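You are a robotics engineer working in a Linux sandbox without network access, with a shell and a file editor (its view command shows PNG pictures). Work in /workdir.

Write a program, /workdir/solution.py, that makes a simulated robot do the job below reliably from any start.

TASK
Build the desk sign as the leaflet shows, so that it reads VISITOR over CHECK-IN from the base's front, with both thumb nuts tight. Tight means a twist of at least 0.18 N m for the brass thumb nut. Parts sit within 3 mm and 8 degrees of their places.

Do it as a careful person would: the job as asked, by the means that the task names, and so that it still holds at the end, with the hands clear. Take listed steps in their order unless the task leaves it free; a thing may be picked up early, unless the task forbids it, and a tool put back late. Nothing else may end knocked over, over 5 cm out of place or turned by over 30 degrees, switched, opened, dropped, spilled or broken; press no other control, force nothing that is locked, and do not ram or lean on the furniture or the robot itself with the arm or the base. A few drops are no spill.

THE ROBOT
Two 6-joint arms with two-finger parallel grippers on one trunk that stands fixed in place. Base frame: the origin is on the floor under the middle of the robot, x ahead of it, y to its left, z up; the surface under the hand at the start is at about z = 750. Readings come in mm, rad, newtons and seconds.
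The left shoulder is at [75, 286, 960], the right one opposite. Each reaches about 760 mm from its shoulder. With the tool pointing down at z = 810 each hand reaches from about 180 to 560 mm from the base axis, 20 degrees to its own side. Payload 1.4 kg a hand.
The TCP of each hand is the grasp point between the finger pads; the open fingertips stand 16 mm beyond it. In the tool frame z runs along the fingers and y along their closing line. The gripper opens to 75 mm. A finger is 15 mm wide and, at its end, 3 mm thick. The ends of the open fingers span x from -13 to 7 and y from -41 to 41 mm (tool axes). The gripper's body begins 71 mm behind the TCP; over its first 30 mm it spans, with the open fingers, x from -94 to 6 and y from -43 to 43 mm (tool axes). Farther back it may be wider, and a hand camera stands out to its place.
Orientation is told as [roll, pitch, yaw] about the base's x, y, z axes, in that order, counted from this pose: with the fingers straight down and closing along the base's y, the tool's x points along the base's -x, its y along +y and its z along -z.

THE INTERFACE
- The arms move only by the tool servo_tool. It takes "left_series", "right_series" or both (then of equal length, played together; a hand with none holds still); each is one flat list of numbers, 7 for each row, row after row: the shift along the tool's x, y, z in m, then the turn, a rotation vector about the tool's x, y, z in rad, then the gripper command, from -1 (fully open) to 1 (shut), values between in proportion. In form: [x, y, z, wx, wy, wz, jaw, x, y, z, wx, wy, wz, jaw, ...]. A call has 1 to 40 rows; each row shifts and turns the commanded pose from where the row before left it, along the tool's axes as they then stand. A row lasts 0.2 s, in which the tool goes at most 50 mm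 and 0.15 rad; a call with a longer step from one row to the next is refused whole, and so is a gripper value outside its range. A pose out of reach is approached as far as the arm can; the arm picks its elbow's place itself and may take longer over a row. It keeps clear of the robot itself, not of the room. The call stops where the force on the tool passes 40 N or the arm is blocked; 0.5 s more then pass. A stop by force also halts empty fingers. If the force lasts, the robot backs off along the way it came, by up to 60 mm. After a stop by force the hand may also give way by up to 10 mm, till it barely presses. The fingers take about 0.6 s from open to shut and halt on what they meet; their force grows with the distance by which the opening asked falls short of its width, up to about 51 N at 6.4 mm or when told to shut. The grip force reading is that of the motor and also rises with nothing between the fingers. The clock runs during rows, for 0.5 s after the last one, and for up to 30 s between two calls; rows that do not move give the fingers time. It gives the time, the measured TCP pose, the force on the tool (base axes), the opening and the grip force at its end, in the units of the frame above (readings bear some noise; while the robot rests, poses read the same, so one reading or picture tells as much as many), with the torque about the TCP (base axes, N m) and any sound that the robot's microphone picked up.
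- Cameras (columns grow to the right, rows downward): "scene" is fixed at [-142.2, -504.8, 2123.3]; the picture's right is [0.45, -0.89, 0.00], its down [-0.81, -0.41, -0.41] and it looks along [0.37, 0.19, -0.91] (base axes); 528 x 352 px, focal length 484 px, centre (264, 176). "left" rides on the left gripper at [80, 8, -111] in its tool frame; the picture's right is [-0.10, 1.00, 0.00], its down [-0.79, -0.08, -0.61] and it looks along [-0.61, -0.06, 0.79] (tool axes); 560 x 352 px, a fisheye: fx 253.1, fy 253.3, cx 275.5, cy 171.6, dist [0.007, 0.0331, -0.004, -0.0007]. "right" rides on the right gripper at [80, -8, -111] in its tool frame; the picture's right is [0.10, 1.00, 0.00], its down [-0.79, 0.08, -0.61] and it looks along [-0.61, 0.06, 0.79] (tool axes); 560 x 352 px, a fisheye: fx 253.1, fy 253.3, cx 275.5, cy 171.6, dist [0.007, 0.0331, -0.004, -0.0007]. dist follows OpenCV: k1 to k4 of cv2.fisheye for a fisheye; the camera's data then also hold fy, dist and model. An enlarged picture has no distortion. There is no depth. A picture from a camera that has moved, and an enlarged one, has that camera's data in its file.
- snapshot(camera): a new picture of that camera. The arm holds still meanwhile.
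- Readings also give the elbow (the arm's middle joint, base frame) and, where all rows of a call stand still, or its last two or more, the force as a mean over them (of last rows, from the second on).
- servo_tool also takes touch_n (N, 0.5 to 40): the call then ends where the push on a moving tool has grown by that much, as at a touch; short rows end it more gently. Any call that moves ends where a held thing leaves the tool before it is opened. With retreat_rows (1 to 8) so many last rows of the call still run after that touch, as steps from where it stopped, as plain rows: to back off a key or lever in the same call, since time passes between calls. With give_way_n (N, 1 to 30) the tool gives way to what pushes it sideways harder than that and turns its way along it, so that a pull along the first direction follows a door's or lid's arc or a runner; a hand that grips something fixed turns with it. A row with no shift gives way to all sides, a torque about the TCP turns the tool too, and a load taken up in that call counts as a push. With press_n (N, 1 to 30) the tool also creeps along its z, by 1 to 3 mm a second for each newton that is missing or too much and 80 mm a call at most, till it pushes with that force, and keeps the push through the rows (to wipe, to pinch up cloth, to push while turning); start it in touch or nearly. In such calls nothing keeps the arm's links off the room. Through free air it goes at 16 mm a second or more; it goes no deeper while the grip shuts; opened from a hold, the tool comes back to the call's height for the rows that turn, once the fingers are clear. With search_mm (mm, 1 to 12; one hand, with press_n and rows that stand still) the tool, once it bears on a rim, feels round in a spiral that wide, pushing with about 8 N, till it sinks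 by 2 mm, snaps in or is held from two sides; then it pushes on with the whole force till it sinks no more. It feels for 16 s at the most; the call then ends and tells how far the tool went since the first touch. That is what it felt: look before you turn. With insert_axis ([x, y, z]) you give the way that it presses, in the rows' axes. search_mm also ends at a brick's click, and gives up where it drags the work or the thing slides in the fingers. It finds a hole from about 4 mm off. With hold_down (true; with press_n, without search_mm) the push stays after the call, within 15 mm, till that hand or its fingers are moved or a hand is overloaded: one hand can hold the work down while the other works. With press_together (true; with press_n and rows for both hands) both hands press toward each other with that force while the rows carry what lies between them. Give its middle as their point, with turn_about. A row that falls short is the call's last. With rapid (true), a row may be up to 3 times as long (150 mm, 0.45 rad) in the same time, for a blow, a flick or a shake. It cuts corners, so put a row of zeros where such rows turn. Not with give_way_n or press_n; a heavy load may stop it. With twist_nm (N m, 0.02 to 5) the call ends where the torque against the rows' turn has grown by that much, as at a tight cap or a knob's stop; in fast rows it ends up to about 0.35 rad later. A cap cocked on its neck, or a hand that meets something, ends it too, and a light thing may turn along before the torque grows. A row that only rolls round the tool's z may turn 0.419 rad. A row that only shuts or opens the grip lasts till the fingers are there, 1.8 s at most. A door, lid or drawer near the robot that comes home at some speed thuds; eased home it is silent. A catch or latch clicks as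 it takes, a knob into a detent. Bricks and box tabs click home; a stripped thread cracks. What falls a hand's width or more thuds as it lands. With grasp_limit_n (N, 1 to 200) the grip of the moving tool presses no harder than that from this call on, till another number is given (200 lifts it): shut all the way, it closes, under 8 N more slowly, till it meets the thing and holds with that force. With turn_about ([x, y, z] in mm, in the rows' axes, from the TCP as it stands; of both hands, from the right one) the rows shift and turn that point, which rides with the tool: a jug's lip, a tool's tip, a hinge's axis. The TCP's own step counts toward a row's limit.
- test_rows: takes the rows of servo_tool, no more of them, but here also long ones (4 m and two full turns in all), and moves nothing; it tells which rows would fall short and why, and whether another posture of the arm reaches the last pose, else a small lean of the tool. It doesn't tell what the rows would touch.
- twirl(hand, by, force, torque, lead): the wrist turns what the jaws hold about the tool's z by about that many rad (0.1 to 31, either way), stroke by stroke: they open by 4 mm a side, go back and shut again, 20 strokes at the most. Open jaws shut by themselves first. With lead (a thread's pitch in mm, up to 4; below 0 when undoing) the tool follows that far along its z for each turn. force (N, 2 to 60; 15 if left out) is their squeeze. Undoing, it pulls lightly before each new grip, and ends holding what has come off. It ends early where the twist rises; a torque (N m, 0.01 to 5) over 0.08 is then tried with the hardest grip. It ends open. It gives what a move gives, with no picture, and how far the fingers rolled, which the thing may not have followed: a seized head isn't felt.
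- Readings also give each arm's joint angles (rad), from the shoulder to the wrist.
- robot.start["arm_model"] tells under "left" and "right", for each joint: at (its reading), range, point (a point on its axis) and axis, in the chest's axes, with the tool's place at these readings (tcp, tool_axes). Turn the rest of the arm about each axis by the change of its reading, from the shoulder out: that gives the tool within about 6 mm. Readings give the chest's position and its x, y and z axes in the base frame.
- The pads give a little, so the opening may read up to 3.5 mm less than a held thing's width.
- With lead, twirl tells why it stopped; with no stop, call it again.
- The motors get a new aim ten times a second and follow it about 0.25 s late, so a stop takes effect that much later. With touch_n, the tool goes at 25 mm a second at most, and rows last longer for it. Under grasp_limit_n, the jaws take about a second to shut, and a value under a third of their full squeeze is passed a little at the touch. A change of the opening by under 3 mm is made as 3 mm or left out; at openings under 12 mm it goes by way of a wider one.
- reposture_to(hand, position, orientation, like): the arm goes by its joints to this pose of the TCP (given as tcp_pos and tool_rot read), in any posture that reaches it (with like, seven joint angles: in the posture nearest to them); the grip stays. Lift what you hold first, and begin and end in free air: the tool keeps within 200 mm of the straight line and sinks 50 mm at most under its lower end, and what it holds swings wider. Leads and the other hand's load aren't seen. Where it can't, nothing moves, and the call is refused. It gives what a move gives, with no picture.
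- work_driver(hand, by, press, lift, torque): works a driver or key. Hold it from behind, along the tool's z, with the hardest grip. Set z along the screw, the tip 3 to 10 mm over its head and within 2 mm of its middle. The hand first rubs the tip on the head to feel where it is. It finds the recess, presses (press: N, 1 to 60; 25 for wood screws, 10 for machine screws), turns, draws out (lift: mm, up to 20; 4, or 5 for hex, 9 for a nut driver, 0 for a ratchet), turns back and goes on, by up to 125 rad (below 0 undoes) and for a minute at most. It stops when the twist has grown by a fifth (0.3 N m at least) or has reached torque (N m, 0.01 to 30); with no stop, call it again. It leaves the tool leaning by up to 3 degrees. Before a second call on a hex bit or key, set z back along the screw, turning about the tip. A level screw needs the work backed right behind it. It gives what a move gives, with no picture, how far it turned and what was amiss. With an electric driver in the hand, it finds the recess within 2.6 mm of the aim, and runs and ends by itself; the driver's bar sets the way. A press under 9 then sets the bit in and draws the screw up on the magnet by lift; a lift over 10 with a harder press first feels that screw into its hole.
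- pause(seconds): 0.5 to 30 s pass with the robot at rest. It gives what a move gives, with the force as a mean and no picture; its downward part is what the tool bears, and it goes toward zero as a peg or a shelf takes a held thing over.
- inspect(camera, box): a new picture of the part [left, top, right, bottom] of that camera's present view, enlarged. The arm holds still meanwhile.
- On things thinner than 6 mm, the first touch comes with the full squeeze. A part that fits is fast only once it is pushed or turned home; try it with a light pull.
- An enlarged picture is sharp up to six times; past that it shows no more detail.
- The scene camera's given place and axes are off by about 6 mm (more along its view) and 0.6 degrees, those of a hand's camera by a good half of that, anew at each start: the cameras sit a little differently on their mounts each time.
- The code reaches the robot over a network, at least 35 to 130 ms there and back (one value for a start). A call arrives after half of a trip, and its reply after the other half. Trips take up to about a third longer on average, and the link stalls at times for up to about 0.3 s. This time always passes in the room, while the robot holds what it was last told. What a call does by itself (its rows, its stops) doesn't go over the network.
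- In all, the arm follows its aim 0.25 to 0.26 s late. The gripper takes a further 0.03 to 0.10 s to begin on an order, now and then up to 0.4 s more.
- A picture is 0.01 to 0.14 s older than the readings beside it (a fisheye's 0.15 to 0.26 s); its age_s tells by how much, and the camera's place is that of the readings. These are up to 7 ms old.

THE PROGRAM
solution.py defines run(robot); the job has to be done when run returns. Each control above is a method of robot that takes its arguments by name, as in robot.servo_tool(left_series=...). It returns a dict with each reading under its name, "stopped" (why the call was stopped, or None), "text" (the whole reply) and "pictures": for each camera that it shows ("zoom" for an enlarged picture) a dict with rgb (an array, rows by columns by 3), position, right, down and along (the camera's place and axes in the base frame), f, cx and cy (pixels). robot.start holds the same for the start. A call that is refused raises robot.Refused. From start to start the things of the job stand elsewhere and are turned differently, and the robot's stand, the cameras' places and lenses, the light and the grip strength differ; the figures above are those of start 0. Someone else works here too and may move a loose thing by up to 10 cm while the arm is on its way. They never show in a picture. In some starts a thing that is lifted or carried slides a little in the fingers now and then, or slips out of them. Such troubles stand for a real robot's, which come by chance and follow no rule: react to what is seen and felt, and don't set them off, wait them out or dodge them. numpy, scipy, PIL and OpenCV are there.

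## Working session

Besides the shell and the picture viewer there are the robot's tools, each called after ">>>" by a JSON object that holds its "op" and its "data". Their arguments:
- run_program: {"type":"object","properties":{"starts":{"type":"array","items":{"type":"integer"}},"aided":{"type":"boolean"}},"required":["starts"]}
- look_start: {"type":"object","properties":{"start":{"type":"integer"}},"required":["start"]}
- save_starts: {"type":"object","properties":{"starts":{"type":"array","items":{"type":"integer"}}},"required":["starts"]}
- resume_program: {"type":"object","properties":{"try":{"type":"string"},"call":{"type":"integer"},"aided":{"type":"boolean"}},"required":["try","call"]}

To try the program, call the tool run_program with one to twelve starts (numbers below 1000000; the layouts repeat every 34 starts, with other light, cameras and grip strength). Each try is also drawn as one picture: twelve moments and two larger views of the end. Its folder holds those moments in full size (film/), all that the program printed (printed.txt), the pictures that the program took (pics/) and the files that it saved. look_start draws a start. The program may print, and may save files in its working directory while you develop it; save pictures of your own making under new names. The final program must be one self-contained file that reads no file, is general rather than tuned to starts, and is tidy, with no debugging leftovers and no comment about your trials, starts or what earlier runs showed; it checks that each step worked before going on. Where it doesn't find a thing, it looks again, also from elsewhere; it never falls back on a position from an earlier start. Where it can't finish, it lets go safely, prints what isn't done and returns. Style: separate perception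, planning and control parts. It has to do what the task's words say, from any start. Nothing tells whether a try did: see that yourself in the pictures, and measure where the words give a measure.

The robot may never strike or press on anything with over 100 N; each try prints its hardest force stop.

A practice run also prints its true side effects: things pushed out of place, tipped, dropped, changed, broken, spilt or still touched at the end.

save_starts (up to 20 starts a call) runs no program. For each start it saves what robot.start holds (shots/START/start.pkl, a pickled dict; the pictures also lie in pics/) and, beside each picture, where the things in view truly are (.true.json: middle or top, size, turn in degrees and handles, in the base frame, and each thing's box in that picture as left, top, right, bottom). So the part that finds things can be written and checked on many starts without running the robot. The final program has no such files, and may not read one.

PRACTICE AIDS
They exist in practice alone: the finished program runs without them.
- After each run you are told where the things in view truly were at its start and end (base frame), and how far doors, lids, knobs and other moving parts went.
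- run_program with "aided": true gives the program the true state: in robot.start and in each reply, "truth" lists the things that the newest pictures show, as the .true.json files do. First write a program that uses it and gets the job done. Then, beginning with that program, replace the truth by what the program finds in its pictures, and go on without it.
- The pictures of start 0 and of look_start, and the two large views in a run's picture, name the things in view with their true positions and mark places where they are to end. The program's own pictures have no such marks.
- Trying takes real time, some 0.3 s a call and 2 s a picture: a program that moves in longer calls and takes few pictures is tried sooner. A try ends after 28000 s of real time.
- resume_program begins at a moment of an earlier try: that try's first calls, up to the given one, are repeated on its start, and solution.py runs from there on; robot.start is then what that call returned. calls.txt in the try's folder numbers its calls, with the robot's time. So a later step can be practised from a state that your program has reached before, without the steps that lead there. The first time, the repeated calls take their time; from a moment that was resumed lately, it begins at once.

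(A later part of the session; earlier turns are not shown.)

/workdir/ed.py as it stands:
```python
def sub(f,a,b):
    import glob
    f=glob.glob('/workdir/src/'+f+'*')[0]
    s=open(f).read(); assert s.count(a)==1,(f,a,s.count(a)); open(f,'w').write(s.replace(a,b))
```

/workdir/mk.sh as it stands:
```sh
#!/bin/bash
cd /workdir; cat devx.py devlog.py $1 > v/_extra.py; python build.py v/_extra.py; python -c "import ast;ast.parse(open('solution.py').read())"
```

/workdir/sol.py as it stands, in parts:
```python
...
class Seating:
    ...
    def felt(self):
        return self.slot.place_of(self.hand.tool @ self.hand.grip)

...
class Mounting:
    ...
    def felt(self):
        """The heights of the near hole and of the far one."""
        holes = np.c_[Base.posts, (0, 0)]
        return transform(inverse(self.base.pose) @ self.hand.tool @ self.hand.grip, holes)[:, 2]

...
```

```bash
cd /workdir && cat src/70_plan.py src/75_grasps.py
```

```text
# ======================================================================================
# Planning: free space and routes
# ======================================================================================

APPROACHES, LIFTS = (70.0, 50.0, 35.0), (35.0, 20.0)
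TIGHT, ROOMY, GUARD = 2.0, 16.0, 8.0
LEVERS = np.array([400.0, 400.0, 350.0, 240.0, 170.0, 60.0])
CARRY_POSTURE = np.array([0.0, 0.1, 1.6, np.pi - 1.7, 0.0, 0.0])


def surface_points(solid, step):
    """Points on the faces of a solid that is a box, or two rectangles joined by planes."""
    corners = solid.corners.reshape(2, 2, 2, 3)
    shares = [np.linspace(0, 1, int(np.abs(np.diff(corners, axis=k)).max() / step) + 2) for k in range(3)]
    weights = [np.c_[1 - share, share] for share in shares]
    points = np.einsum("ia,jb,kc,abcx->ijkx", *weights, corners)
    outer = np.ones(points.shape[:3], bool)
    outer[1:-1, 1:-1, 1:-1] = False
    return points[outer]


@functools.lru_cache(maxsize=None)
def gripper_points(gap):
    """Points on the fingers, the body, the wrist and the camera, in the tool's frame."""
    *fingers, body, wrist = gripper_solids(gap)
    camera = [Solid.box((-12, -14, -130), (66, 14, -113)), Solid.box((64, -24, -141), (101, 24, -103))]
    rings = [circle(32, z, 12, (-44, 0)) for z in range(-200, -101, 25)]
    return np.concatenate([*(surface_points(finger, 7.0) for finger in fingers),
                           *(surface_points(piece, 9.0) for piece in [body, *camera]), *rings])


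def load_points(thing, grip):
    """Points on a held thing, in the tool's frame."""
    points = [s.corners if len(s.corners) > 8 else surface_points(s, 8.0) for s in thing.solids]
    return transform(grip, np.concatenate(points))


class Obstacles:
    """The desk and the convex pieces of some things, for quick questions of distance."""

    def __init__(self, things):
        pieces = [(thing.pose, solid) for thing in things for solid in thing.bulk]
        corners = [transform(pose, solid.corners) for pose, solid in pieces]
        self.low, self.high = np.array([(c.min(0), c.max(0)) for c in corners]).transpose(1, 0, 2)
        self.planes = [solid.planes @ inverse(pose) for pose, solid in pieces]

    def clearance(self, points, limit=40.0):
        """The least distance from the points to anything, up to a limit."""
        low, high = points.min(0), points.max(0)
        room = min(limit, low[2] - DESK)
        gaps = np.maximum(self.low - high, low - self.high).max(1)
        for k in np.flatnonzero(gaps < max(room, 0)):
            reach = max(room, 0)
            near = points[points[:, 2] < self.high[k, 2] + reach]
            near = near[np.all((near > self.low[k] - reach) & (near < self.high[k] + reach), 1)]
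            if len(near):
                room = min(room, (near @ self.planes[k][:, :3].T + self.planes[k][:, 3]).max(1).min())
        return room

    def room(self, tool, read, points, limit=40.0):
        """The same for points of a tool. The robot itself keeps a margin from its stand, and in
        that goes by the pose that it reads."""
        guarded = Stand.solids[0].distance(transform(read, points)).min() - GUARD
        return self.clearance(transform(tool, points), min(limit, guarded))

    def allow_links(self, arm, joints):
        skeleton = arm.skeleton(joints)
        return self.clearance(np.r_[np.linspace(skeleton[1], skeleton[2], 6), skeleton[3:]], 51.0) > 50

    def allow(self, arm, joints, points, needed):
        """Whether a posture keeps the tool's points that far from all, and the links clear."""
        return (self.room(arm.true_tool(joints), arm.forward(joints), points, needed + 1) > needed
                and self.allow_links(arm, joints))

    def allow_leg(self, arm, start, end, points, needed):
        """The same for the straight way between two postures."""
        count = int(np.abs((end - start) * [500, 500, 450, 300, 250, 200]).max() / 12) + 2
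        way = np.linspace(start, end, count)[np.argsort(np.arange(count) * 0.618 % 1)]
        return all(self.allow(arm, joints, points, needed) for joints in way)


def backed(tool, distance):
    return tool @ shift(0, 0, -distance)


def roomy_along(arm, joints, path, points, obstacles):
    """The postures of a path that are in roomy space, as far as it is no tighter than its start;
    each with its number."""
    needed = min(obstacles.room(arm.true_tool(joints), arm.forward(joints), points) - 1.5, ROOMY)
    for number, posture in enumerate(path):
        if posture is None or arm.room(posture) < 0.01 or not obstacles.allow_leg(
                arm, joints, posture, points, needed):
            return
        if obstacles.allow(arm, posture, points, ROOMY):
            yield number, posture
        joints = posture


def ways_up(arm, joints, points, obstacles):
    """Ways upward from a posture into roomy space, as (cost, postures)."""
    tool, heights = arm.true_tool(joints), (20, 45, 75, 110, 150, 190)
    inward = -unit(np.r_[(tool[:3, 3] - arm.foot)[:2], 0])
    ways = [(0.0, [joints])] if obstacles.allow(arm, joints, points, ROOMY) else []
    for lean in (0.0, 0.7, -0.4):
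        path = (arm.joints_for(shift(*(height * (UP + lean * inward))) @ tool) for height in heights)
        ways += [(heights[k] * (1 + abs(lean)), [joints, posture])
                 for k, posture in roomy_along(arm, joints, path, points, obstacles)]
    for cost, way in list(ways):
        high = CARRY_POSTURE.copy()
        high[[0, 5]] = way[-1][[0, 5]]
        ways.append((cost + 400, [*way, high]))
    return ways


def ways_out(arm, joints, points, obstacles):
    """Ways that first leave a posture in any direction and then go upward."""
    ways = ways_up(arm, joints, points, obstacles)
    directions = unit(np.random.default_rng(0).normal((0, -0.7, 0, 0, 0, 0), 1, (150, 6))) / LEVERS
    paths = (joints + np.outer((15, 35, 60, 90), direction) for direction in directions)
    exits = (found[-1][1] for found in (list(roomy_along(arm, joints, path, points, obstacles))
                                        for path in paths) if found)
    for posture in itertools.islice(exits, 4):
        ways += [(cost + 100, [joints, *way]) for cost, way in ways_up(arm, posture, points, obstacles)]
    return ways


def plan_route(arm, start, goal, points, obstacles):
    """The lowest clear route between two postures, as a list of postures; None if none."""
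    @functools.lru_cache(maxsize=None)
    def clear(first, second):
        return obstacles.allow_leg(arm, np.array(first), np.array(second), points, ROOMY)

    for escapes in (ways_up, ways_out):
        pairs = itertools.product(*(escapes(arm, end, points, obstacles) for end in (start, goal)))
        for (_, up), (_, down) in sorted(pairs, key=lambda pair: pair[0][0] + pair[1][0]):
            legs = [*(way[-2:] for way in (up, down) if way[-1][1] == CARRY_POSTURE[1]), (up[-1], down[-1])]
            if all(clear(*map(tuple, leg)) for leg in legs):
                return [*up[1:], *down[::-1]]
    return None


# ======================================================================================
# Planning: where to look from
# ======================================================================================

SURVEY = {
    "left": [(440, 220, 975, 95, 0, -10), (270, 160, 985, 75, 0, 0), (380, 40, 975, 40, 0, -12),
             (290, 30, 985, -15, 0, -10), (260, 130, 960, -80, 0, 0), (450, 130, 960, -90, -15, 10),
             (460, 330, 975, -95, 10, 0), (260, 400, 975, -85, 0, 0), (240, 330, 985, -20, 0, 0)],
    "right": [(290, -230, 985, 0, 0, 0), (250, -60, 975, 30, -8, 0), (400, -120, 975, -60, 0, 15),
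              (430, -330, 965, -105, 0, 0), (260, -380, 985, -100, 10, 0), (400, -500, 965, -115, 0, 10),
              (220, -560, 975, -50, -5, 0), (260, -660, 975, 35, 0, 0), (470, -540, 975, 65, 5, -12),
              (250, -440, 960, 75, -10, 0), (430, -300, 950, 95, 0, 0), (330, -140, 945, 100, -20, 0),
              (250, -230, 985, 115, 10, -15)]}
PARKED = {"left": (200, 520, 985, 55), "right": (200, -520, 985, -55)}

Target = namedtuple("Target", "thing points normal facing used apart")


def read_posture(arm, place):
    """The joints for a place given as x, y, z and yaw, pitch, roll in degrees."""
    return arm.backward(tool_down(place[:3], *np.array(place[3:]) * DEG))


def survey_postures(arm, attempt):
    """High postures from which one arm sees its half of the desk; others at each attempt."""
    change = np.array([0.1 * np.sin(2.2 * attempt), 0, 0.03 * (attempt % 3), 0, 0, 0])
    postures = [read_posture(arm, place) + change for place in SURVEY[arm.side]]
    return [joints * [1, 1, 1, 1, 1, 1 - 0.25 * (attempt % 2)] for joints in postures]


def face_target(tile, used):
    """A tile's letter face, to be seen from ahead, and not again from the places used."""
    return Target(tile, transform(tile.pose, face_points((9, 13))[::13, ::18].reshape(-1, 3)),
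                  -tile.pose[:3, 0], (0.4, 1.0), used, 15 * DEG)


def spot_target(thing, place, size, used):
    """What is at a place, to be seen aslant from above, and from another side than before."""
    return Target(thing, place + np.r_[circle(size, 4, 4), [(0, 0, 4)]], UP, (0.55, 0.93), used, 40 * DEG)


class Lookouts:
    """Postures all over the desk from which one arm's camera can look."""

    def __init__(self, arm, lens, base):
        self.arm, self.lens = arm, lens
        reaches = [arm.backward(tool_down((60 + out, arm.foot[1], height), 0, pitch * DEG))
                   for out in (170, 250, 330, 400, 460, 520) for height in (860, 940)
                   for pitch in (-25, 0, 20)]
        postures = np.array([joints + np.array([azimuth, 0, 0, 0, 0, spin]) * DEG for joints in reaches
                             for azimuth in range(-72, 73, 12) for spin in range(-108, 109, 36)])
        postures = postures[arm.room(postures) > 0.05]
        tools = np.array([arm.true_tool(joints) for joints in postures])
        x, y = tools[:, :2, 3].T
        keep = (x > 170) & (x < base.place[0] + 190) & (np.abs(y - base.place[1]) < 520)
        keep &= y * np.sign(arm.foot[1]) > -220
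        self.postures, self.cameras = postures[keep], tools[keep] @ arm.true_mount

    def worths(self, target):
        """How well each lookout shows a target, if nothing is in between."""
        eyes, middle = self.cameras[:, :3, 3], target.points.mean(0)
        local = np.einsum("npi,nij->npj", target.points - eyes[:, None], self.cameras[:, :3, :3])
        good = self.lens.shows_at("open", self.lens.pixels(local))[0].all(1)
        good &= (unit(local)[..., 2] > 0.68).all(1)
        ways, distance = unit(eyes - middle), np.linalg.norm(eyes - middle, axis=1)
        facing = ways @ target.normal
        good &= (facing > target.facing[0]) & (facing < target.facing[1]) & (distance < 520)
        for eye in target.used:
            good &= ways @ unit(eye - middle) < np.cos(target.apart)
        return good * (1 + np.minimum(facing, 0.7) * 250 / np.maximum(distance, 200))

    def choose(self, targets, scene, joints):
        """The best lookout for these targets: its score, its posture and the targets it shows."""
        worths = np.array([self.worths(target) for target in targets]).T
        effort = (np.abs(self.postures - joints) * [0.4, 0.3, 0.3, 0.2, 0.2, 0.15]).max(1)
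        hopes = np.where(worths.any(1), worths.sum(1) - effort, -np.inf)
        obstacles, best = Obstacles(scene.things()), (-np.inf, None, [])
        for k in np.argsort(-hopes)[:300]:
            if hopes[k] <= best[0]:
                break
            if obstacles.allow(self.arm, self.postures[k], gripper_points(MAX_GAP), 30.0):
                view = self.lens.seen_from(self.postures[k])
                shown = [i for i in np.flatnonzero(worths[k])
                         if not view.hidden(targets[i].points, scene.things(targets[i].thing), 1.5).any()]
                score = worths[k, shown].sum() - effort[k]
                if shown and score > best[0]:
                    best = score, self.postures[k], [targets[i] for i in shown]
        return best


# ======================================================================================
# Planning: grasps, and changes of grasp by way of the desk
# ======================================================================================

class Grasp:
    """The tool's pose in a thing's frame, the width between the pads, and how poor a hold it is.

    With a skew the fingers meet the thing turned by that much, and align it as they shut."""

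    def __init__(self, tool, width, cost, skew=None):
        self.tool, self.width, self.cost = tool, width, cost
        self.entry = tool if skew is None else frame(rotation(skew)) @ tool
        self.gap = round(min(width + 18 + (0 if skew is None else 24 * np.linalg.norm(skew)), MAX_GAP))


Hold = namedtuple("Hold", "arm grasp")
Stage = namedtuple("Stage", "release rest cost")
STEEPEST, STAGE_COST, TYPICAL_SQUEEZE, PAD_LENGTH = -0.4, 12.0, 1.2, 18.0
GRIPPER_HULL = gripper_points(30)[ConvexHull(gripper_points(30)).vertices]


def grasp_frame(closing, approach, tip):
    """The tool's pose with the fingertips' middle at `tip`."""
    return frame(np.c_[np.cross(closing, approach), closing, approach], tip - 16 * approach)


def tile_grasps():
    """Grasps across each pair of faces, from all around, deep and shallow."""
    grasps = []
    for axis, flip, angle in itertools.product(range(3), (1, -1), np.arange(0, 360, 10) * DEG):
        closing = flip * np.eye(3)[axis]
        approach = np.roll([0, np.cos(angle), np.sin(angle)], axis)
        steep = abs(approach[2])
        asides = (0, -13, 13, -19, 19)[:1 + 2 * (axis < 2) * ((steep < 0.9) * 1 + (steep < 0.7))]
        forward = [7 * np.cross(closing, np.round(approach))] * int(axis == 0 and steep > 0.9)
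        for aim in [*np.outer(asides, UP), *forward]:
            slope = np.maximum(np.abs(approach), 1e-9)
            before, beyond = (((TILE / 2 + way * aim * np.sign(approach)) / slope).min() for way in (1, -1))
            for bite, cost in ((24, 0.0), (17, 0.5), (9.5, 2.0), (6.5, 3.5)):
                if bite < before + beyond + 1 and (bite > 7 or before < 10):
                    tool = grasp_frame(closing, approach, aim + (bite - before) * approach)
                    grasps.append(Grasp(tool, TILE[axis], cost + 0.5 * axis + aim @ aim / 18**2))
    return grasps


def nut_grasps():
    """Grasps across the head, from above, from below and from the side; and across the faces."""
    grasps = []
    for beyond, cost in ((6.5, 0.0), (3.5, 1.0), (1.0, 2.5)):
        for angle in np.arange(0, 360, 10) * DEG:
            approach = np.array([np.sin(angle), 0, np.cos(angle)])
            tool = grasp_frame(np.array([0, 1, 0]), approach, 2.5 * UP + beyond * approach)
            grasps.append(Grasp(tool, 2 * NUT_HEAD[0], cost))
        for flip in (1, -1):
            tool = grasp_frame(flip * UP, np.array([1, 0, 0]), np.array([beyond - 3, 0, 0]))
< truncated lines 289-328 >
...ing)]) for angle in angles]


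def rough_costs(arms, tools, poses):
    """About how awkward each arm's tool, given in a thing's frame, is at each of the thing's
    poses; this minds only the arm and the desk."""
    tools, costs = np.reshape(tools, (-1, 4, 4)), np.full((len(arms), len(poses)), np.inf)
    steep = tools[:, :3, 2] @ poses[:, 2, :3].T < STEEPEST
    for arm in dict.fromkeys(arms):
        pairs = np.argwhere(steep & np.array([other is arm for other in arms])[:, None])
        for rows, columns in (part.T for part in np.array_split(pairs, len(pairs) // 20000 + 1)):
            placed = poses[columns] @ tools[rows]
            height = (placed[:, 2, :3] @ GRIPPER_HULL.T).min(1) + placed[:, 2, 3] - DESK
            room = arm.room(arm.rough_joints(placed))
            cost = (3 * (1 + placed[:, 2, 2]) + 0.1 / np.maximum(room, 0.02)
                    + np.maximum(6 / np.maximum(height, TIGHT), TYPICAL_SQUEEZE))
            costs[rows, columns] = np.where((room > 0.02) & (height > TIGHT), cost, np.inf)
    return costs


def leeway(arm, tool, move, distances):
    """The first of these distances by which the arm can move the tool from a pose; else 0."""
    return next((d for d in distances if arm.joints_for(move(tool, d), margin=0.04) is not None), 0.0)


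def grasp_cost(arm, tool, grasp, obstacles, needed=TIGHT):
    """How awkward it is to take or leave a thing with the tool at a pose; inf if impossible."""
    joints = arm.joints_for(tool, margin=0.02 + 0.015 * needed)
    if tool[2, 2] > STEEPEST or joints is None:
        return np.inf
    opened, closed = gripper_points(grasp.gap), gripper_points(round(grasp.width))
    reading = arm.forward(joints) @ inverse(tool)
    clear = obstacles.room(tool, reading @ tool, opened, 12.0)
    if clear <= needed or not obstacles.allow_links(arm, joints):
        return np.inf
    back, lift = leeway(arm, tool, backed, APPROACHES), leeway(arm, tool, raised, LIFTS)
    if not (back and lift):
        return np.inf
    for way, points in [*((backed(tool, share * back), opened) for share in (0.2, 0.45, 0.7, 1)),
                        *((raised(tool, share * lift), closed) for share in (0, 0.5, 1))]:
        clear = obstacles.room(way, reading @ way, points, clear)
        if clear <= needed:
            return np.inf
    return (3 * (1 + tool[2, 2]) + 6 / clear + 0.1 / arm.room(joints)
            + (APPROACHES[0] - back + LIFTS[0] - lift) / 15)


def free_spots(scene, thing, shunned):
    """Places on the bare desk with room around them, spread out, as (cost, place)."""
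    spots = level_grid(DESK, 12.0).reshape(-1, 3)
    spots = spots[(spots[:, :2] @ scene.extent[:, :2].T + scene.extent[:, 2]).max(1) < -25]
    for other in shunned:
        spots = spots[other.distance(spots) > 130]
    low, high = (np.min([other.distance(spots + height * UP) for other in scene.things(thing)
                         if other.corners[:, 2].max() > DESK + height], 0) for height in (2, 95))
    costs = np.where(low > 32, 60 / np.clip(low, 32, 90) + 80 / np.clip(high, 20, 160), np.inf)
    chosen = []
    while np.isfinite(costs.min()):
        chosen.append((costs.min(), spots[costs.argmin()]))
        costs[np.linalg.norm(spots - chosen[-1][1], axis=1) < 60] = np.inf
    return chosen


def stages(thing, spots, obstacles):
    """The ways in which a thing can be left at these spots."""
    corners = transform(inverse(thing.pose), thing.corners)

    def on_desk(axes, spot):
        return frame(axes, spot - (corners @ axes[2]).min() * UP)

    found = [Stage(on_desk(rot_z(yaw) @ release, spot), on_desk(rot_z(yaw) @ rest, spot),
                   STAGE_COST + cost + own + np.linalg.norm(spot - thing.place) / 400)
             for cost, spot in spots for release, rest, own in RESTS[type(thing)]
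             for yaw in np.arange(0, 360, 30) * DEG]
    if isinstance(thing, Rail):
        points = load_points(thing, shift(0, 0, 8))
        found = [s for s in found if obstacles.clearance(transform(s.rest, points), 8.0) > 7.5]
    return found


class Transfer:
    """Plans how a thing gets into a grasp that suits a goal, by way of the desk if need be.

    `goal(arm, grasp)` tells how awkward a grasp is for what is to be done with the thing; without
    a goal any stage will do that is not near the shunned things. All choices are first rated
    roughly; the most promising are then rated exactly."""

    def __init__(self, scene, thing, arms, goal=None, shunned=()):
        self.thing, self.obstacles = thing, Obstacles(scene.things(thing))
        self.aliases = np.array(thing.aliases)
        self.holds = [Hold(arm, grasp) for arm in arms for grasp in GRASPS[type(thing)]]
        self.goals = np.array([goal(*hold) if goal else np.inf for hold in self.holds])
        if np.isfinite(self.goals).any():
            self.goals -= self.goals.min()
        self.stages = stages(thing, free_spots(scene, thing, shunned), self.obstacles)
        self.releases, self.rests = (np.reshape([stage[k] for stage in self.stages], (-1, 4, 4)) for k in (0, 1))
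        self.own = np.array([stage.cost for stage in self.stages])

    @staticmethod
    def _leavings(holds, releases):
        """The rough costs of leaving the thing from these holds at these poses."""
        return rough_costs([hold.arm for hold in holds], [hold.grasp.tool for hold in holds], releases)

    def _takings(self, holds, poses):
        """The rough costs of taking the thing, by hold, pose and alias."""
        costs = rough_costs([hold.arm for hold in holds], [hold.grasp.entry for hold in holds],
                            (poses[:, None] @ self.aliases).reshape(-1, 4, 4))
        own = np.array([hold.grasp.cost for hold in holds])
        return (costs + own[:, None]).reshape(len(holds), len(poses), len(self.aliases))

    def _take(self, hold, pose, rough):
        """The exact cost of taking the thing at a pose, and the alias with which it is lowest."""
        (arm, grasp), best = hold, (np.inf, None)
        for k in np.argsort(rough):
            if rough[k] < best[0]:
                cost = grasp.cost + grasp_cost(arm, pose @ self.aliases[k] @ grasp.entry, grasp, self.obstacles)
                best = (cost, self.aliases[k]) if cost < best[0] else best
        return best

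    def _onward(self, goals, column):
        """The exact cost of a stage and of going on from it."""
        pose, finals, best = self.rests[column], np.flatnonzero(np.isfinite(goals)), np.inf
        takings = self._takings([self.holds[row] for row in finals], pose[None])[:, 0]
        rough = takings.min(1) + goals[finals]
        for k in np.argsort(rough)[:8]:
            if rough[k] < best:
                best = min(best, self._take(self.holds[finals[k]], pose, takings[k])[0] + goals[finals[k]])
        return self.own[column] + best

    def _rough_onward(self, goals):
        """The rough cost of each stage and of going on from it."""
        finals, onward = np.flatnonzero(np.isfinite(goals)), np.full(len(self.stages), np.inf)
        for rows in np.array_split(finals, len(finals) // 30 + 1):
            takings = self._takings([self.holds[row] for row in rows], self.rests).min(2)
            onward = np.minimum(onward, (takings + goals[rows, None]).min(0, initial=np.inf))
        return self.own + onward

    def _best(self, holds, takings, leavings, onward, goals):
        """The total cost, the hold's number and the stage of the best way through a stage."""
        onward, rated = onward.copy(), set()
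        for _ in range(1500 if leavings.size else 0):
            totals = takings[:, None] + leavings + onward
            row, column = np.unravel_index(totals.argmin(), totals.shape)
            if not np.isfinite(totals[row, column]):
                break
            if goals is not None and column not in rated:
                onward[column] = self._onward(goals, column)
                rated.add(column)
            elif (row, column) not in rated:
                arm, grasp = holds[row]
                leavings[row, column] = grasp_cost(arm, self.releases[column] @ grasp.tool, grasp, self.obstacles)
                rated.add((row, column))
            else:
                return totals[row, column], row, self.stages[column]
        return np.inf, None, None

    def _staging(self, holds, takings):
        """The best way through a stage from which the goal is one, two or three grasps away;
        failing that, through any stage."""
        leavings, goals = self._leavings(holds, self.releases), self.goals
        for _ in range(3):
            onward = self._rough_onward(goals)
            best = self._best(holds, takings, leavings, onward, goals)
            if np.isfinite(best[0]):
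                return best
            useful = np.argsort(onward)[:min(np.isfinite(onward).sum(), 150)]
            goals = (self._leavings(self.holds, self.releases[useful]) + onward[useful]).min(1, initial=np.inf)
        cost, row, stage = self._best(holds, takings, leavings, self.own, None)
        return cost + 3 * STAGE_COST, row, stage

    def _first(self, holds, goals):
        pose = self.thing.pose
        rough = self._takings(holds, pose[None])[:, 0]
        takes = {row: self._take(holds[row], pose, rough[row]) for row in np.flatnonzero(np.isfinite(goals))}
        cost, row = min(((takes[row][0] + goals[row], row) for row in takes), default=(np.inf, None))
        stage = None
        if cost > STAGE_COST + 6:
            takes = [self._take(hold, pose, costs) for hold, costs in zip(holds, rough)]
            rows = [row for row, take in enumerate(takes) if np.isfinite(take[0])]
            staged = self._staging([holds[row] for row in rows], np.array([takes[row][0] for row in rows]))
            if staged[0] < cost:
                cost, row, stage = staged[0], rows[staged[1]], staged[2]
        return (*holds[row], takes[row][1], stage) if np.isfinite(cost) else None

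    def first_hold(self, direct=True):
        """The arm, the grasp and the alias with which to take the thing, and its stage, which is
        None if the grasp suits the goal; None if the thing can't be taken."""
        goals = self.goals if direct else np.full(len(self.holds), np.inf)
        found = self._first(self.holds, goals)
        if found is None:
            holds = [Hold(arm, variant) for arm, grasp in self.holds for variant in skewed(grasp, self.thing)]
            found = self._first(holds, np.repeat(goals, len(holds) // len(goals)))
        return found

    def stage_for(self, arm, grasp):
        """Where to leave the thing that is held with this grasp."""
        stage = self._staging([Hold(arm, grasp)], np.zeros(1))[2]
        if stage is None:
            raise Trouble(f"there is no place for {self.thing.name}")
        return stage


# ======================================================================================
# Planning: the parts' places
# ======================================================================================

TILT_ACROSS, TILT_ALONG = 11 * DEG, 4.5 * DEG
NUT_HOVER, STARTING_HEIGHTS, TURNING_HEIGHTS = 18.0, (-3, 11), (-6, 0)


class Slot:
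    """A tile's place. The tile goes in leaning to the left and to one side (`side` is 1 away
    from the reader, -1 toward), so that one corner leads. That corner's place is told from
    the slot's own corner: inward across the slot, inward along it, and up from the rim."""

    def __init__(self, host, index, side=1):
        self.host, self.index, self.side = host, index, side
        self.ways = np.array([-side, -1, 1])
        self.lead = np.array([side, 1, -1]) * TILE / 2
        self.rim = np.array([0, slot_y(index, len(host.row)), host.height])
        self.corner = self.rim - self.ways * (*SLOT_SIZE, 0) / 2

    @property
    def seat(self):
        return self.host.pose @ shift(*self.rim + (TILE[2] / 2 - SLOT_DEPTH) * UP)

    def leaning(self, place, lean=1.0, swing=0.0):
        """The tile's pose with its leading corner at a place, and that share of the full lean."""
        axes = rot_z(swing) @ rot_y(lean * self.side * TILT_ACROSS) @ rot_x(-lean * TILT_ALONG)
        return self.host.pose @ frame(axes, self.corner + self.ways * place) @ shift(*-self.lead)

    def place_of(self, pose):
        """The place of the leading corner of a tile with this pose."""
        return (transform(inverse(self.host.pose) @ pose, self.lead) - self.corner) * self.ways

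    def direction(self, vector):
        return self.host.pose[:3, :3] @ (self.ways * vector)

    def cost(self, arm, grasp, obstacles, needed=TIGHT):
        """How awkward a grasp is for putting a tile in; the camera has to be on the right."""
        x, y, z = grasp.tool[:3, :3].T
        tip = transform(grasp.tool, (0, 0, 16))
        if abs(y[0]) < 0.95 or x[1] > -0.6 or z[1] < -0.2 or not -6 < tip[2] < 19:
            return np.inf
        poses = [self.leaning((3, 3, -3)), self.leaning((0.6, 0.6, -SLOT_DEPTH), 0.0)]
        return sum(grasp_cost(arm, pose @ grasp.tool, grasp, obstacles, needed) for pose in poses)


def rail_cost(arm, grasp, rail, base, obstacles):
    """How awkward a grasp is for putting a rail over the posts."""
    tools = [base.pose @ shift(0, 0, height) @ grasp.tool for height in (rail.seat, POST_TIP + 15)]
    if arm.joints_for(tools[1], margin=0.08) is None:
        return np.inf
    return grasp_cost(arm, tools[0], grasp, obstacles)


def stroke_yaws(arm, tip, tool, heights):
    """The yaws, clockwise, through which an arm can turn a nut at these heights over a post's
    tip; `tool` is the tool's pose in the nut's frame."""
    yaws = heading(tip - arm.foot) + np.arange(112, -113, -8) * DEG
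    free = [all(arm.joints_for(frame(rot_z(yaw), tip + height * UP) @ tool, margin=0.08) is not None
                for height in heights) for yaw in yaws]
    runs, count = ndimage.label(free)
    return max((yaws[runs == k + 1] for k in range(count)), key=len, default=yaws[:0])


def starting_yaws(arm, tip, tool):
    """The yaws of a nut's first turn; at the first of them it can also be held over the tip."""
    yaws, high = (stroke_yaws(arm, tip, tool, heights) for heights in (STARTING_HEIGHTS, [NUT_HOVER + 8]))
    return yaws[yaws <= high[0]] if np.isin(high, yaws).any() else yaws[:0]


def turning_tool(arm, tip):
    """The tool's pose, in a seated nut's frame, with which an arm has the longest stroke."""
    tools = [frame(rot_y(-tilt * DEG) @ FINGERS_DOWN, 3.5 * UP) @ shift(0, 0, -12) for tilt in (0, 10, 20, 30)]
    return max(tools, key=lambda tool: len(stroke_yaws(arm, tip, tool, TURNING_HEIGHTS)) - 12 * abs(tool[2, 0]))


def nut_cost(arm, grasp, tip):
    """How awkward a grasp is for starting a nut on a post."""
    if grasp.tool[2, 2] > -np.cos(35 * DEG) or abs(grasp.tool[2, 1]) > 0.1:
        return np.inf
    count = len(starting_yaws(arm, tip, grasp.tool))
    return 100 / count + 4 * abs(grasp.tool[2, 0]) if count > 10 else np.inf
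```

```bash
cd /workdir && cat src/40_picture.py src/45_adjust.py src/55_letters.py
```

```text
# ======================================================================================
# Perception: pictures
# ======================================================================================

# For each cue: the weights of the log colours, the least level inside, the least step across the
# edge, the pixels by which the edge shows too far inward, and its roughness in mm.
CUES = np.array([(-1, 0, 1, 0.1, 0.15, 0.17, 0.12),
                 (1, 0, -1, 0.25, 0.18, 0.15, 0.12),
                 (0, 1, -1, 0.15, 0.1, 0.17, 0.4),
                 (0.33, 0.33, 0.33, -9, 0.12, -0.25, 0.12),
                 (-0.33, -0.33, -0.33, -9, 0.3, 0, 0.12),
                 (-1, 0, 0, -9, 0.2, 0, 0.3),
                 (0, 0, 0, -9, 0.2, 0, 0.3),
                 (0, 0, 0, -9, 0.3, 0, 0.12)])
CUE_WEIGHTS, (CUE_LEVEL, CUE_CONTRAST, CUE_BIAS, CUE_ROUGHNESS) = CUES[:, :3], CUES[:, 3:].T

Sighting = namedtuple("Sighting", "picture thing points normals expected")


def camera_pose(data):
    u, _, vt = np.linalg.svd(np.array([data["right"], data["down"], data["along"]], float).T)
    return frame(u @ vt, data["position"])


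def sample(image, pixels):
    """Values of an image at pixel places of any shape."""
    count = pixels.size // 2
    flat = np.resize(np.clip(pixels, -9, 9999).astype(np.float32), (count // 1000 + 1, 1000, 2))
    values = cv2.remap(image.astype(np.float32), flat, None, cv2.INTER_LINEAR)
    return values.reshape(-1, *image.shape[2:])[:count].reshape(pixels.shape[:-1] + image.shape[2:])


class Picture:
    """A picture of a hand camera, with the arm's state in which it was taken."""

    def __init__(self, data, arm, command, gap, white):
        self.rgb = np.asarray(data["rgb"], np.uint8)
        self.arm, self.gap = arm, gap
        self.focal = np.array([data["f"], data.get("fy", data["f"])], float)
        self.centre = np.array([data["cx"], data["cy"]], float) - 0.5
        self.distortion = np.array(data["dist"]) if data.get("model") == "fisheye" else None
        self.joints = arm.backward(camera_pose(data) @ inverse(arm.mount))
        self.preload = preload_of(command, self.joints)
        self.white = white
        self.wobble = np.zeros(6)
        self.masks = {}
        self.response = None
        self.update()

    def update(self):
        self.pose = self.arm.true_camera(self.joints, self.preload) @ twist_frame(self.wobble)
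        self.tool = self.pose @ inverse(self.arm.true_mount)
        self.eye = self.pose[:3, 3]

    def seen_from(self, joints):
        """The same lens in another posture, for working out what it would show."""
        view = copy.copy(self)
        view.joints, view.wobble = joints, np.zeros(6)
        view.update()
        return view

    def blind_to(self, things):
        """A copy in which nothing is seen where these small things show."""
        view, free = copy.copy(self), self.mask("open").copy()
        for thing in things:
            grown = thing.corners + 4 * unit(thing.corners - thing.place)
            cv2.fillConvexPoly(free, cv2.convexHull(self.project(grown).round().astype(np.int32)), 0)
        view.masks = {**self.masks, "open": free}
        return view

    def _bent(self, angles):
        return angles * np.polyval(np.r_[self.distortion[::-1], 1], angles**2)

    def project(self, points):
        return self.pixels((points - self.eye) @ self.pose[:3, :3])

    def pixels(self, local):
        """Where points show that are given in the camera's axes."""
        if self.distortion is None:
            scale = 1 / np.maximum(local[..., 2], 1e-3)
        else:
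            radius = np.maximum(np.hypot(local[..., 0], local[..., 1]), 1e-9)
            scale = self._bent(np.minimum(np.arctan2(radius, local[..., 2]), 1.6)) / radius
        return local[..., :2] * scale[..., None] * self.focal + self.centre

    def rays(self, pixels):
        """Unit sight lines in the camera's axes."""
        plane = (pixels - self.centre) / self.focal
        if self.distortion is None:
            return unit(np.concatenate([plane, np.ones_like(plane[..., :1])], -1))
        radius = np.linalg.norm(plane, axis=-1, keepdims=True)
        table = np.linspace(0, 1.5, 600)
        angle = np.interp(radius, self._bent(table), table)
        return np.concatenate([unit(plane) * np.sin(angle), np.cos(angle)], -1)

    def on_level(self, pixels, height):
        """Where the sight lines of these pixels come down to a height."""
        rays = self.rays(pixels) @ self.pose[:3, :3].T
        return self.eye + rays * (height - self.eye[2]) / np.minimum(rays[..., 2:], -1e-3)

    def in_frame(self, pixels, border=3):
        inside = np.all((pixels >= border) & (pixels < np.array(self.rgb.shape[1::-1]) - border), -1)
        if self.distortion is not None:
            inside &= np.linalg.norm(pixels - self.centre, axis=-1) < 284 - border
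        return inside

    def behind_gripper(self, points, margin):
        eye = self.arm.true_mount[:3, 3]
        local = transform(inverse(self.tool), points)
        return np.any([s.hides(eye, local, margin) for s in gripper_solids(round(self.gap))], 0)

    def logs(self):
        """Logarithms of the colours; the desk is neutral."""
        return np.log(cv2.GaussianBlur(self.rgb.astype(np.float32), (0, 0), 0.7) + 6) - self.white

    def mask(self, name):
        if name not in self.masks:
            self.masks[name] = getattr(self, "_mask_" + name)().astype(np.uint8)
        return self.masks[name]

    def _mask_open(self):
        height, width = self.rgb.shape[:2]
        pixels = np.stack(np.meshgrid(np.arange(1.5, width, 4), np.arange(1.5, height, 4)), -1)
        far = transform(self.pose, 500 * self.rays(pixels))
        free = self.in_frame(pixels, 1) & ~self.behind_gripper(far, 3.0)
        return cv2.resize(free.astype(np.uint8), (width, height), interpolation=cv2.INTER_NEAREST)

    def _mask_blue(self):
        blue = (self.logs() @ CUE_WEIGHTS[BLUE] > 0.21).astype(np.uint8)
        disc = cv2.getStructuringElement(cv2.MORPH_ELLIPSE, (int(self.focal[0] / 80) * 2 + 1,) * 2)
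        return ndimage.binary_fill_holes(cv2.morphologyEx(blue, cv2.MORPH_CLOSE, disc))

    def _mask_brass(self):
        red, green, blue = np.moveaxis(self.logs(), 2, 0)
        return (green - blue > 0.6) & (green - blue > 1.3 * (red - green))

    def _mask_wood(self):
        return (self.logs() @ CUE_WEIGHTS[WARM] > 0.27) & (self.mask("brass") == 0)

    def shows(self, name, points):
        """Whether the points are in view, and whether they have that colour there."""
        return self.shows_at(name, self.project(points))

    def shows_at(self, name, pixels):
        pixels = np.rint(pixels).astype(int)
        column = np.clip(pixels[..., 0], 0, self.rgb.shape[1] - 1)
        row = np.clip(pixels[..., 1], 0, self.rgb.shape[0] - 1)
        seen = (column == pixels[..., 0]) & (row == pixels[..., 1])
        seen &= self.mask("open")[row, column] > 0
        return seen, seen & (self.mask(name)[row, column] > 0)

    def hidden(self, points, things, margin=0.5):
        hidden = np.zeros(points.shape[:-1], bool)
        for thing in things:
            back = inverse(thing.pose)
            eye, local = transform(back, self.eye), transform(back, points)
            near = np.linalg.norm(np.cross(unit(local - eye), eye), axis=-1) < thing.radius + 2
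            if near.any():
                for solid in thing.solids:
                    hidden[near] |= solid.hides(eye, local[near], margin)
        return hidden

    def sight(self, thing, reach, others=()):
        """Find the thing's edges within `reach` mm of where they are expected."""
        edges = thing.outline(transform(inverse(thing.pose), self.eye))
        points = transform(thing.pose, edges.points)
        pixels = self.project(points)
        keep = self.in_frame(pixels, 5)
        if keep.any() and thing.solids:
            keep[keep] = ~(self.behind_gripper(points[keep], 1.0)
                           | self.hidden(points[keep], [thing], -0.4)
                           | self.hidden(points[keep], [o for o in others if o is not thing]))
        edges, points, pixels = Edges(*(c[keep] for c in edges)), points[keep], pixels[keep]
        if not keep.any():
            return Sighting(self, thing, points, points, 0)
        axes = thing.pose[:3, :3].T
        along = unit(self.project(points + 0.1 * edges.along @ axes) - pixels)
        across = along[:, ::-1] * [1, -1]
        inner = self.project(points + 0.1 * edges.inward @ axes) - pixels
        across *= np.where((inner * across).sum(1) < 0, -1, 1)[:, None]
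        distance = np.linalg.norm(points - self.eye, axis=1)
        window = np.clip(reach * self.focal[0] / distance, 1.5, 40)
        offset, found = self._search(pixels, across, window, edges.cue)
        pixels = pixels + (offset - CUE_BIAS[edges.cue])[:, None] * across
        normals = unit(np.cross(self.rays(pixels), self.rays(pixels + along)))
        normals /= np.hypot(0.4 / self.focal[0], CUE_ROUGHNESS[edges.cue] / distance)[:, None]
        return Sighting(self, thing, edges.points[found], normals[found], len(points))

    def _search(self, pixels, across, window, cue):
        """The step of the right kind along each search line, to a fraction of a pixel."""
        steps = np.arange(-np.ceil(window.max()) - 3, np.ceil(window.max()) + 3.1, 0.5)
        lines = pixels[:, None] + steps[:, None] * across[:, None]
        along = across[:, None, ::-1] * [1, -1]
        strips = sample(self.rgb, np.stack([lines - along, lines, lines + along]))
        colours = strips.mean(0)
        askew = np.linalg.norm(ndimage.gaussian_filter1d(strips[2] - strips[0], 1.6, axis=1), axis=2) / 4
        slope = np.linalg.norm(ndimage.gaussian_filter1d(colours, 1.6, axis=1, order=1), axis=2)
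        logs = ndimage.gaussian_filter1d(np.log(colours + 6) - self.white, 1.0, axis=1)
        inner, outer, cue = np.roll(logs, -3, 1), np.roll(logs, 3, 1), cue[:, None]
        contrast = np.where(cue >= RIDGE, np.linalg.norm(inner - outer, axis=2),
                            ((inner - outer) * CUE_WEIGHTS[cue]).sum(2))
        good = (slope >= np.roll(slope, 1, 1)) & (slope > np.roll(slope, -1, 1)) & (slope > 1.0)
        good &= (contrast > CUE_CONTRAST[cue]) & ((inner * CUE_WEIGHTS[cue]).sum(2) > CUE_LEVEL[cue])
        good &= (cue < RIDGE) | (askew < 0.5 * slope)
        if BLUE in cue:
            good &= (cue != BLUE) | (np.roll(sample(self.mask("blue"), lines), 5, 1) < 0.5)
        good &= (np.abs(steps) <= window[:, None]) & self.in_frame(lines, 2)
        score = good * np.sqrt(slope) * contrast * np.exp(-(steps / window[:, None])**2)
        best, rows = np.clip(score.argmax(1), 1, len(steps) - 2), np.arange(len(pixels))
        before, peak, after = (slope[rows, best + k] for k in (-1, 0, 1))
        fraction = (before - after) / np.minimum(2 * (before - 2 * peak + after), -1e-6)
        return steps[best] + 0.5 * np.clip(fraction, -1, 1), good[rows, best]


def balance_white(pictures):
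    """The colour cast of one camera, from the bright grey surfaces below it."""
    casts = []
    for picture in pictures:
        logs = picture.logs()[10:130, 150:410].reshape(-1, 3) + picture.white
        logs = logs[logs.mean(1) > np.median(logs.mean(1))]
        casts.append(np.median(logs - logs[:, 1:2], axis=0))
    return np.median(casts, axis=0).astype(np.float32)


# ======================================================================================
# Perception: fitting arms and things to what is seen
# ======================================================================================

# How far a picture's pose may be off: in the survey to which the arm is fitted, and elsewhere.
WOBBLE, UNSURE = np.r_[[0.08 * DEG] * 3, [0.35] * 3], np.r_[[0.3 * DEG] * 3, [0.6] * 3]
FREE = np.r_[[30 * DEG] * 3, [30.0] * 3]
LEVEL = np.r_[1e-5, 1e-5, 30 * DEG, 30.0, 30.0, 10.0]
ON_LEVEL = np.r_[LEVEL[:5], 1e-3]
UPRIGHT = np.r_[0.3 * DEG, 0.3 * DEG, 30 * DEG, 30.0, 30.0, 3.0]
SPOT_HEIGHT, SPOT_SPREAD = DESK + 28, 6.0


def spread_along(pose, spread):
    """A spread that is given in a pose's own axes."""
    return np.kron(np.eye(2), pose[:3, :3]) * spread


def misfit(sighting):
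    """Errors of a sighting, and how they change with the camera's and the thing's twist."""
    picture, thing = sighting.picture, sighting.thing
    world = transform(thing.pose, sighting.points)
    local = (world - picture.eye) @ picture.pose[:3, :3]
    normals = sighting.normals / np.linalg.norm(local, axis=1, keepdims=True)
    turned = normals @ picture.pose[:3, :3].T
    return ((normals * local).sum(1), -np.c_[np.cross(local, normals), normals],
            np.c_[np.cross(world - thing.place, turned), turned])


def agreement(sightings):
    """About the share of the expected edge points that were found where they belong."""
    good = sum(np.exp(-(misfit(s)[0] / 3)**2).sum() for s in sightings if len(s.points))
    return good / max(sum(s.expected for s in sightings), 1)


def adjust(sightings, loose, arms=(), wobble=WOBBLE, rounds=4, tolerance=1.5):
    """Robust least squares over arm errors, single pictures' poses and things' poses.

    `loose` maps each thing that may move to its expected pose and the spread about it: six
    numbers for the base's axes, or a matrix whose columns are the twists of one spread.
    """
    loose = {thing: (pose, np.diag(spread) if spread.ndim == 1 else spread)
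             for thing, (pose, spread) in loose.items()}
    sightings = [s for s in sightings if len(s.points)]
    pictures = [] if wobble is None else list(dict.fromkeys(s.picture for s in sightings))
    columns, size = {}, 0
    for key, count in [*((a, len(Arm.SPREAD)) for a in arms), *((k, 6) for k in [*pictures, *loose])]:
        columns[key] = np.arange(size, size + count)
        size += count
    for _ in range(rounds):
        matrix, gradient = np.eye(size), np.zeros(size)
        for arm in arms:
            gradient[columns[arm]] = (arm.errors - Arm.TYPICAL) / Arm.SPREAD
        for picture in pictures:
            gradient[columns[picture]] = picture.wobble / wobble
        for thing, (expected, spread) in loose.items():
            gradient[columns[thing]] = np.linalg.solve(spread, difference(expected, thing.pose))
        for sighting in sightings:
            picture, thing = sighting.picture, sighting.thing
            errors, by_camera, by_thing = misfit(sighting)
            blocks = []
            if isinstance(thing, Fingertips):
                blocks.append((columns[picture.arm][Arm.MOUNT], by_camera * Arm.SPREAD[Arm.MOUNT]))
            else:
                if picture in columns:
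                    blocks.append((columns[picture], by_camera * wobble))
                if picture.arm in columns:
                    if picture.response is None:
                        picture.response = picture.arm.camera_response(picture.joints, picture.preload)
                    blocks.append((columns[picture.arm], by_camera @ picture.response))
                if thing in loose:
                    blocks.append((columns[thing], by_thing @ loose[thing][1]))
            if not blocks:
                continue
            index = np.concatenate([b[0] for b in blocks])
            slopes = np.concatenate([b[1] for b in blocks], axis=1)
            weighted = slopes.T / (1 + (errors / tolerance)**2)
            matrix[np.ix_(index, index)] += weighted @ slopes
            gradient[index] += weighted @ errors
        step = -np.linalg.solve(matrix, gradient)
        for arm in arms:
            arm.assume(arm.errors + step[columns[arm]] * Arm.SPREAD)
        for picture in pictures:
            picture.wobble = picture.wobble + step[columns[picture]] * wobble
            picture.update()
        for thing, (_, spread) in loose.items():
            thing.pose = nudged(thing.pose, spread @ step[columns[thing]])


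def refine(thing, pictures, others, reaches, spread=FREE, far=520.0, wobble=None):
    """Fit a thing's pose to its edges in pictures whose poses stay; gives the agreement."""
    pictures = [copy.copy(p) for p in pictures if np.linalg.norm(p.eye - thing.place) < far]
    expected, sightings = thing.pose, []
    for reach in reaches:
        sightings = [p.sight(thing, reach, others) for p in pictures]
        adjust(sightings, {thing: (expected, spread)}, wobble=wobble, rounds=3, tolerance=max(1.5, reach))
    return agreement(sightings)


def sight_fingers(arm, pictures):
    """Fit the camera's mount to the fingers, which stay dark while all else changes."""
    picture = copy.copy(pictures[0])
    picture.rgb = np.sort([p.rgb for p in pictures], axis=0)[-2]
    for reach in (9, 5, 2.5, 1.5):
        sighting = picture.sight(Fingertips(picture), reach)
        adjust([sighting], {}, [arm], tolerance=max(1.5, 2 * reach))
    for other in pictures:
        other.update()
    return sighting


def tile_spots(picture):
    """Middles of the blue patches that have a tile's size, as pixels."""
    count, labels, stats, middles = cv2.connectedComponentsWithStats(picture.mask("blue"))
    cut = np.bincount(labels[picture.mask("open") == 0], minlength=count) > 0
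    distance = np.linalg.norm(picture.on_level(middles, SPOT_HEIGHT) - picture.eye, axis=1)
    area = stats[:, cv2.CC_STAT_AREA] * (distance / picture.focal[0])**2
    return middles[~cut & (distance < 520) & (area > 250) & (area < 2200)]


def align_roughly(arm, pictures):
    """Fit an arm's errors so that the tiles fall on the same spots in all its pictures."""
    spots = [tile_spots(p) for p in pictures]
    owner = np.concatenate([np.full(len(s), i) for i, s in enumerate(spots)])
    responses = [p.pose[:3, :3] @ arm.camera_response(p.joints, p.preload).reshape(2, 3, -1)
                 for p in pictures]
    free = np.ones(len(Arm.SPREAD), bool)
    free[Arm.MOUNT] = False
    rise = np.zeros(len(owner))
    for width in (22, 18, 15, 12, 10, 8, 6, 5, 4, 4, 3, 3):
        places, slopes, leans = [], [], []
        for picture, pixels, (turn, move) in zip(pictures, spots, responses):
            rays = picture.on_level(pixels, SPOT_HEIGHT) - picture.eye
            motion = move + np.cross(turn.T, rays[:, None]).transpose(0, 2, 1)
            motion -= (rays / rays[:, 2:])[:, :, None] * motion[:, 2:]
            places.append((picture.eye + rays)[:, :2])
            slopes.append(motion[:, :2] * free)
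            leans.append(SPOT_SPREAD * rays[:, :2] / rays[:, 2:])
        places, slopes, leans = map(np.concatenate, (places, slopes, leans))
        lifted = places + leans * rise[:, None]
        first, second = cKDTree(lifted).query_pairs(3 * width, output_type="ndarray").T
        weights = np.exp(-((lifted[first] - lifted[second])**2).sum(1) / (2 * width**2))
        weights *= owner[first] != owner[second]
        links = coo_matrix((weights > 0.3, (first, second)), (len(owner),) * 2).toarray()
        count, group = connected_components(links, directed=False)
        slopes = np.concatenate([slopes, leans[:, :, None] * np.eye(count)[group][:, None]], axis=2)
        slopes = slopes[first] - slopes[second]
        weighted = (slopes * weights[:, None, None] / (3 * width**2)).reshape(-1, slopes.shape[2]).T
        matrix = np.eye(len(weighted)) + weighted @ slopes.reshape(-1, len(weighted))
        gradient = np.r_[free * (arm.errors - Arm.TYPICAL) / Arm.SPREAD, np.zeros(count)]
        step = -np.linalg.solve(matrix, gradient + weighted @ (places[first] - places[second]).ravel())
        arm.assume(arm.errors + step[:len(free)] * Arm.SPREAD)
        rise = step[len(free):][group]
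        for picture in pictures:
            picture.update()


# ======================================================================================
# Perception: the letters
# ======================================================================================

FACE_STEP, GLYPH_HALF, GLYPH_PLAY = 0.5, np.array([12.0, 16.5]), 2.5
HALF_TURNS = frame(rot_x(np.pi)), frame(rot_z(np.pi))


def face_points(half):
    """A grid on a tile's letter face: rows downward, columns to the reader's right."""
    right, down = np.meshgrid(*(np.arange(-h, h + 0.1, FACE_STEP) for h in half))
    return np.stack([np.full_like(right, -TILE[0] / 2 - 0.7), -right, -down], -1)


@functools.lru_cache(maxsize=None)
def glyph(letter):
    spots = -face_points(GLYPH_HALF)[..., 1:] * [1, -1]
    lines = [np.linspace(a, b, 40) for stroke in STROKES[letter] for a, b in zip(stroke, stroke[1:])]
    distance = cKDTree(np.concatenate(lines)).query(spots)[0]
    return (1 / (1 + np.exp((distance - 2.2) / 0.4))).astype(np.float32)


def face_view(picture, pose, others, play=GLYPH_PLAY):
    """A tile's letter face as it would look from straight ahead, and the pixels per mm in the
    worse direction; None if it can't be seen."""
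    points = transform(pose, face_points(GLYPH_HALF + play))
    probes, way = transform(pose, face_points((9.5, 14))[::8, ::8]), picture.eye - pose[:3, 3]
    facing = -unit(way) @ pose[:3, 0]
    if facing < 0.2 or not np.all(picture.shows("open", probes)[0] & ~picture.hidden(probes, others)):
        return None, 0.0
    red = sample(picture.rgb[..., 0], picture.project(points))
    return red, facing * picture.focal[0] / np.linalg.norm(way)


def marking(view):
    """How much the brightest marks on a face stand out."""
    low, high = np.percentile(view[12:-12, 12:-12] + 6, (30, 96))
    return np.log(high / low)


def guess_face(tile, pictures, others):
    """Turn a tile's frame so that the face that more likely bears the letter is toward -x."""
    def evidence(pose):
        views = [face_view(picture, pose, others) for picture in pictures]
        view, detail = max(views, key=lambda view: view[1])
        return detail * (min(marking(view), 0.7) - 0.35) if detail else 0.0

    tile.pose = max((tile.pose, tile.pose @ HALF_TURNS[1]), key=evidence)


def read_face(tile, picture, others):
    """The letter on a tile's -x face and whether it is upside down there; "" for a blank
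    face, None if it can't be told."""
    seen = Tile(tile.pose)
    refine(seen, [picture], others, (6, 3, 2), np.r_[[1 * DEG] * 3, 3.0, 3.0, 2.0], 900)
    view, detail = face_view(picture, seen.pose, others)
    if detail < 0.8:
        return None, False
    if marking(view) < 0.25:
        return "", False
    scores = sorted((cv2.matchTemplate(np.rot90(view, 2 * turned).copy(), glyph(letter),
                                       cv2.TM_CCOEFF_NORMED).max(), letter, turned)
                    for letter in STROKES for turned in range(1 + (letter not in SAME_UPSIDE_DOWN)))
    (second, _, _), (best, letter, turned) = scores[-2:]
    return (letter if best > 0.7 and best > second + 0.04 else None), bool(turned)


def letter_offset(letter, pose, picture, others, play=8.0):
    """How far below and to the right of its place a letter shows on a tile's face; None if the
    face can't be seen, inf if the letter isn't there."""
    view, _ = face_view(picture, pose, others, play)
    if view is None:
        return None
    scores = cv2.matchTemplate(view, glyph(letter), cv2.TM_CCOEFF_NORMED)
    cell = np.array(np.unravel_index(scores.argmax(), scores.shape))
    return cell * FACE_STEP - play if scores.max() > 0.72 else np.full(2, np.inf)
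```

```bash
cd /workdir && python - <<'E'
from ed import sub
sub('85','self.felt() < seat + (2.5, 5)','self.felt() - seat < (2.5, 5)')
E
sed -i "1s/.*/LIMIT, RESUME, MAXTR = 4000, {39: '\/workdir\/runs\/032_start39\/job0355.pkl'}, 3/" e8.py; head -1 e8.py; ls runs/032_start39/job*; ./mk.sh e8.py; ls sc | wc -l; pgrep -fa mksc
```

```text
LIMIT, RESUME, MAXTR = 4000, {39: '/workdir/runs/032_start39/job0355.pkl'}, 3
runs/032_start39/job0046.pkl
runs/032_start39/job0107.pkl
runs/032_start39/job0145.pkl
runs/032_start39/job0187.pkl
runs/032_start39/job0209.pkl
runs/032_start39/job0246.pkl
runs/032_start39/job0288.pkl
runs/032_start39/job0326.pkl
runs/032_start39/job0346.pkl
runs/032_start39/job0355.pkl
runs/032_start39/job0382.pkl
runs/032_start39/job0385.pkl
runs/032_start39/job0387.pkl
runs/032_start39/job0437.pkl
runs/032_start39/job0483.pkl
runs/032_start39/job0486.pkl
runs/032_start39/job0532.pkl
runs/032_start39/job0535.pkl
runs/032_start39/job0581.pkl
runs/032_start39/job0584.pkl
runs/032_start39/job0630.pkl
runs/032_start39/job0633.pkl
32
```

>>> {"op": "resume_program", "data": {"try": "032_start39", "call": 355}}

```text
start 39: the program ran to its end; ended at 2285 s after 633 calls; force stops 0; side effects: none; picture: runs/033_start39/film.png
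truly, at the start (base frame, mm): slotted rail middle [516.0, -150.0, 771.0], turned -90.0 degrees; top rail middle [454.0, -150.0, 769.0], turned -90.0 degrees; letter c tile middle [244.0, 169.0, 774.0], turned -66.0 degrees; letter h tile middle [400.0, -449.0, 779.0], turned -93.0 degrees; letter e tile middle [584.0, 92.0, 774.0], turned 25.0 degrees; letter c tile middle [243.0, -409.0, 774.0], turned -49.0 degrees; letter k tile middle [516.0, -410.0, 774.0], turned -56.0 degrees; dash tile middle [217.0, 88.0, 774.0], turned 69.0 degrees; letter i tile middle [400.0, 150.0, 779.0], turned -90.0 degrees; letter n tile middle [267.0, -95.0, 774.0], turned -80.0 degrees; letter v tile middle [356.0, 311.0, 774.0], turned -171.0 degrees; letter i tile middle [472.0, -504.0, 779.0], turned -93.0 degrees; letter s tile middle [475.0, 202.0, 779.0], turned -90.0 degrees; letter i tile middle [239.0, -220.0, 774.0], turned -13.0 degrees; letter t tile middle [256.0, 23.0, 774.0], turned -75.0 degrees; letter o tile middle [532.0, -356.0, 774.0], turned 85.0 degrees
truly, at the end (base frame, mm): slotted rail middle [360.0, -149.0, 821.0], turned -90.0 degrees; top rail middle [360.0, -150.0, 875.0], turned -91.0 degrees; letter c tile middle [360.0, -132.0, 789.0], turned -90.0 degrees; letter h tile middle [360.0, -64.0, 789.0], turned -90.0 degrees; letter e tile middle [360.0, -98.0, 789.0], turned -91.0 degrees; letter c tile middle [360.0, -30.0, 789.0], turned -90.0 degrees; letter k tile middle [360.0, -166.0, 789.0], turned -90.0 degrees; dash tile middle [359.0, -200.0, 789.0], turned -91.0 degrees; letter i tile middle [359.0, -81.0, 845.0], turned -91.0 degrees; letter n tile middle [359.0, -268.0, 789.0], turned -90.0 degrees; letter v tile middle [360.0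, -47.0, 845.0], turned -90.0 degrees; letter i tile middle [359.0, -149.0, 845.0], turned -90.0 degrees; letter s tile middle [359.0, -114.0, 845.0], turned -90.0 degrees; letter i tile middle [359.0, -234.0, 789.0], turned -91.0 degrees; letter t tile middle [359.0, -182.0, 845.0], turned -91.0 degrees; letter o tile middle [359.0, -216.0, 845.0], turned -91.0 degrees
trouble: None
t 2285 recoveries 0 due 0
```

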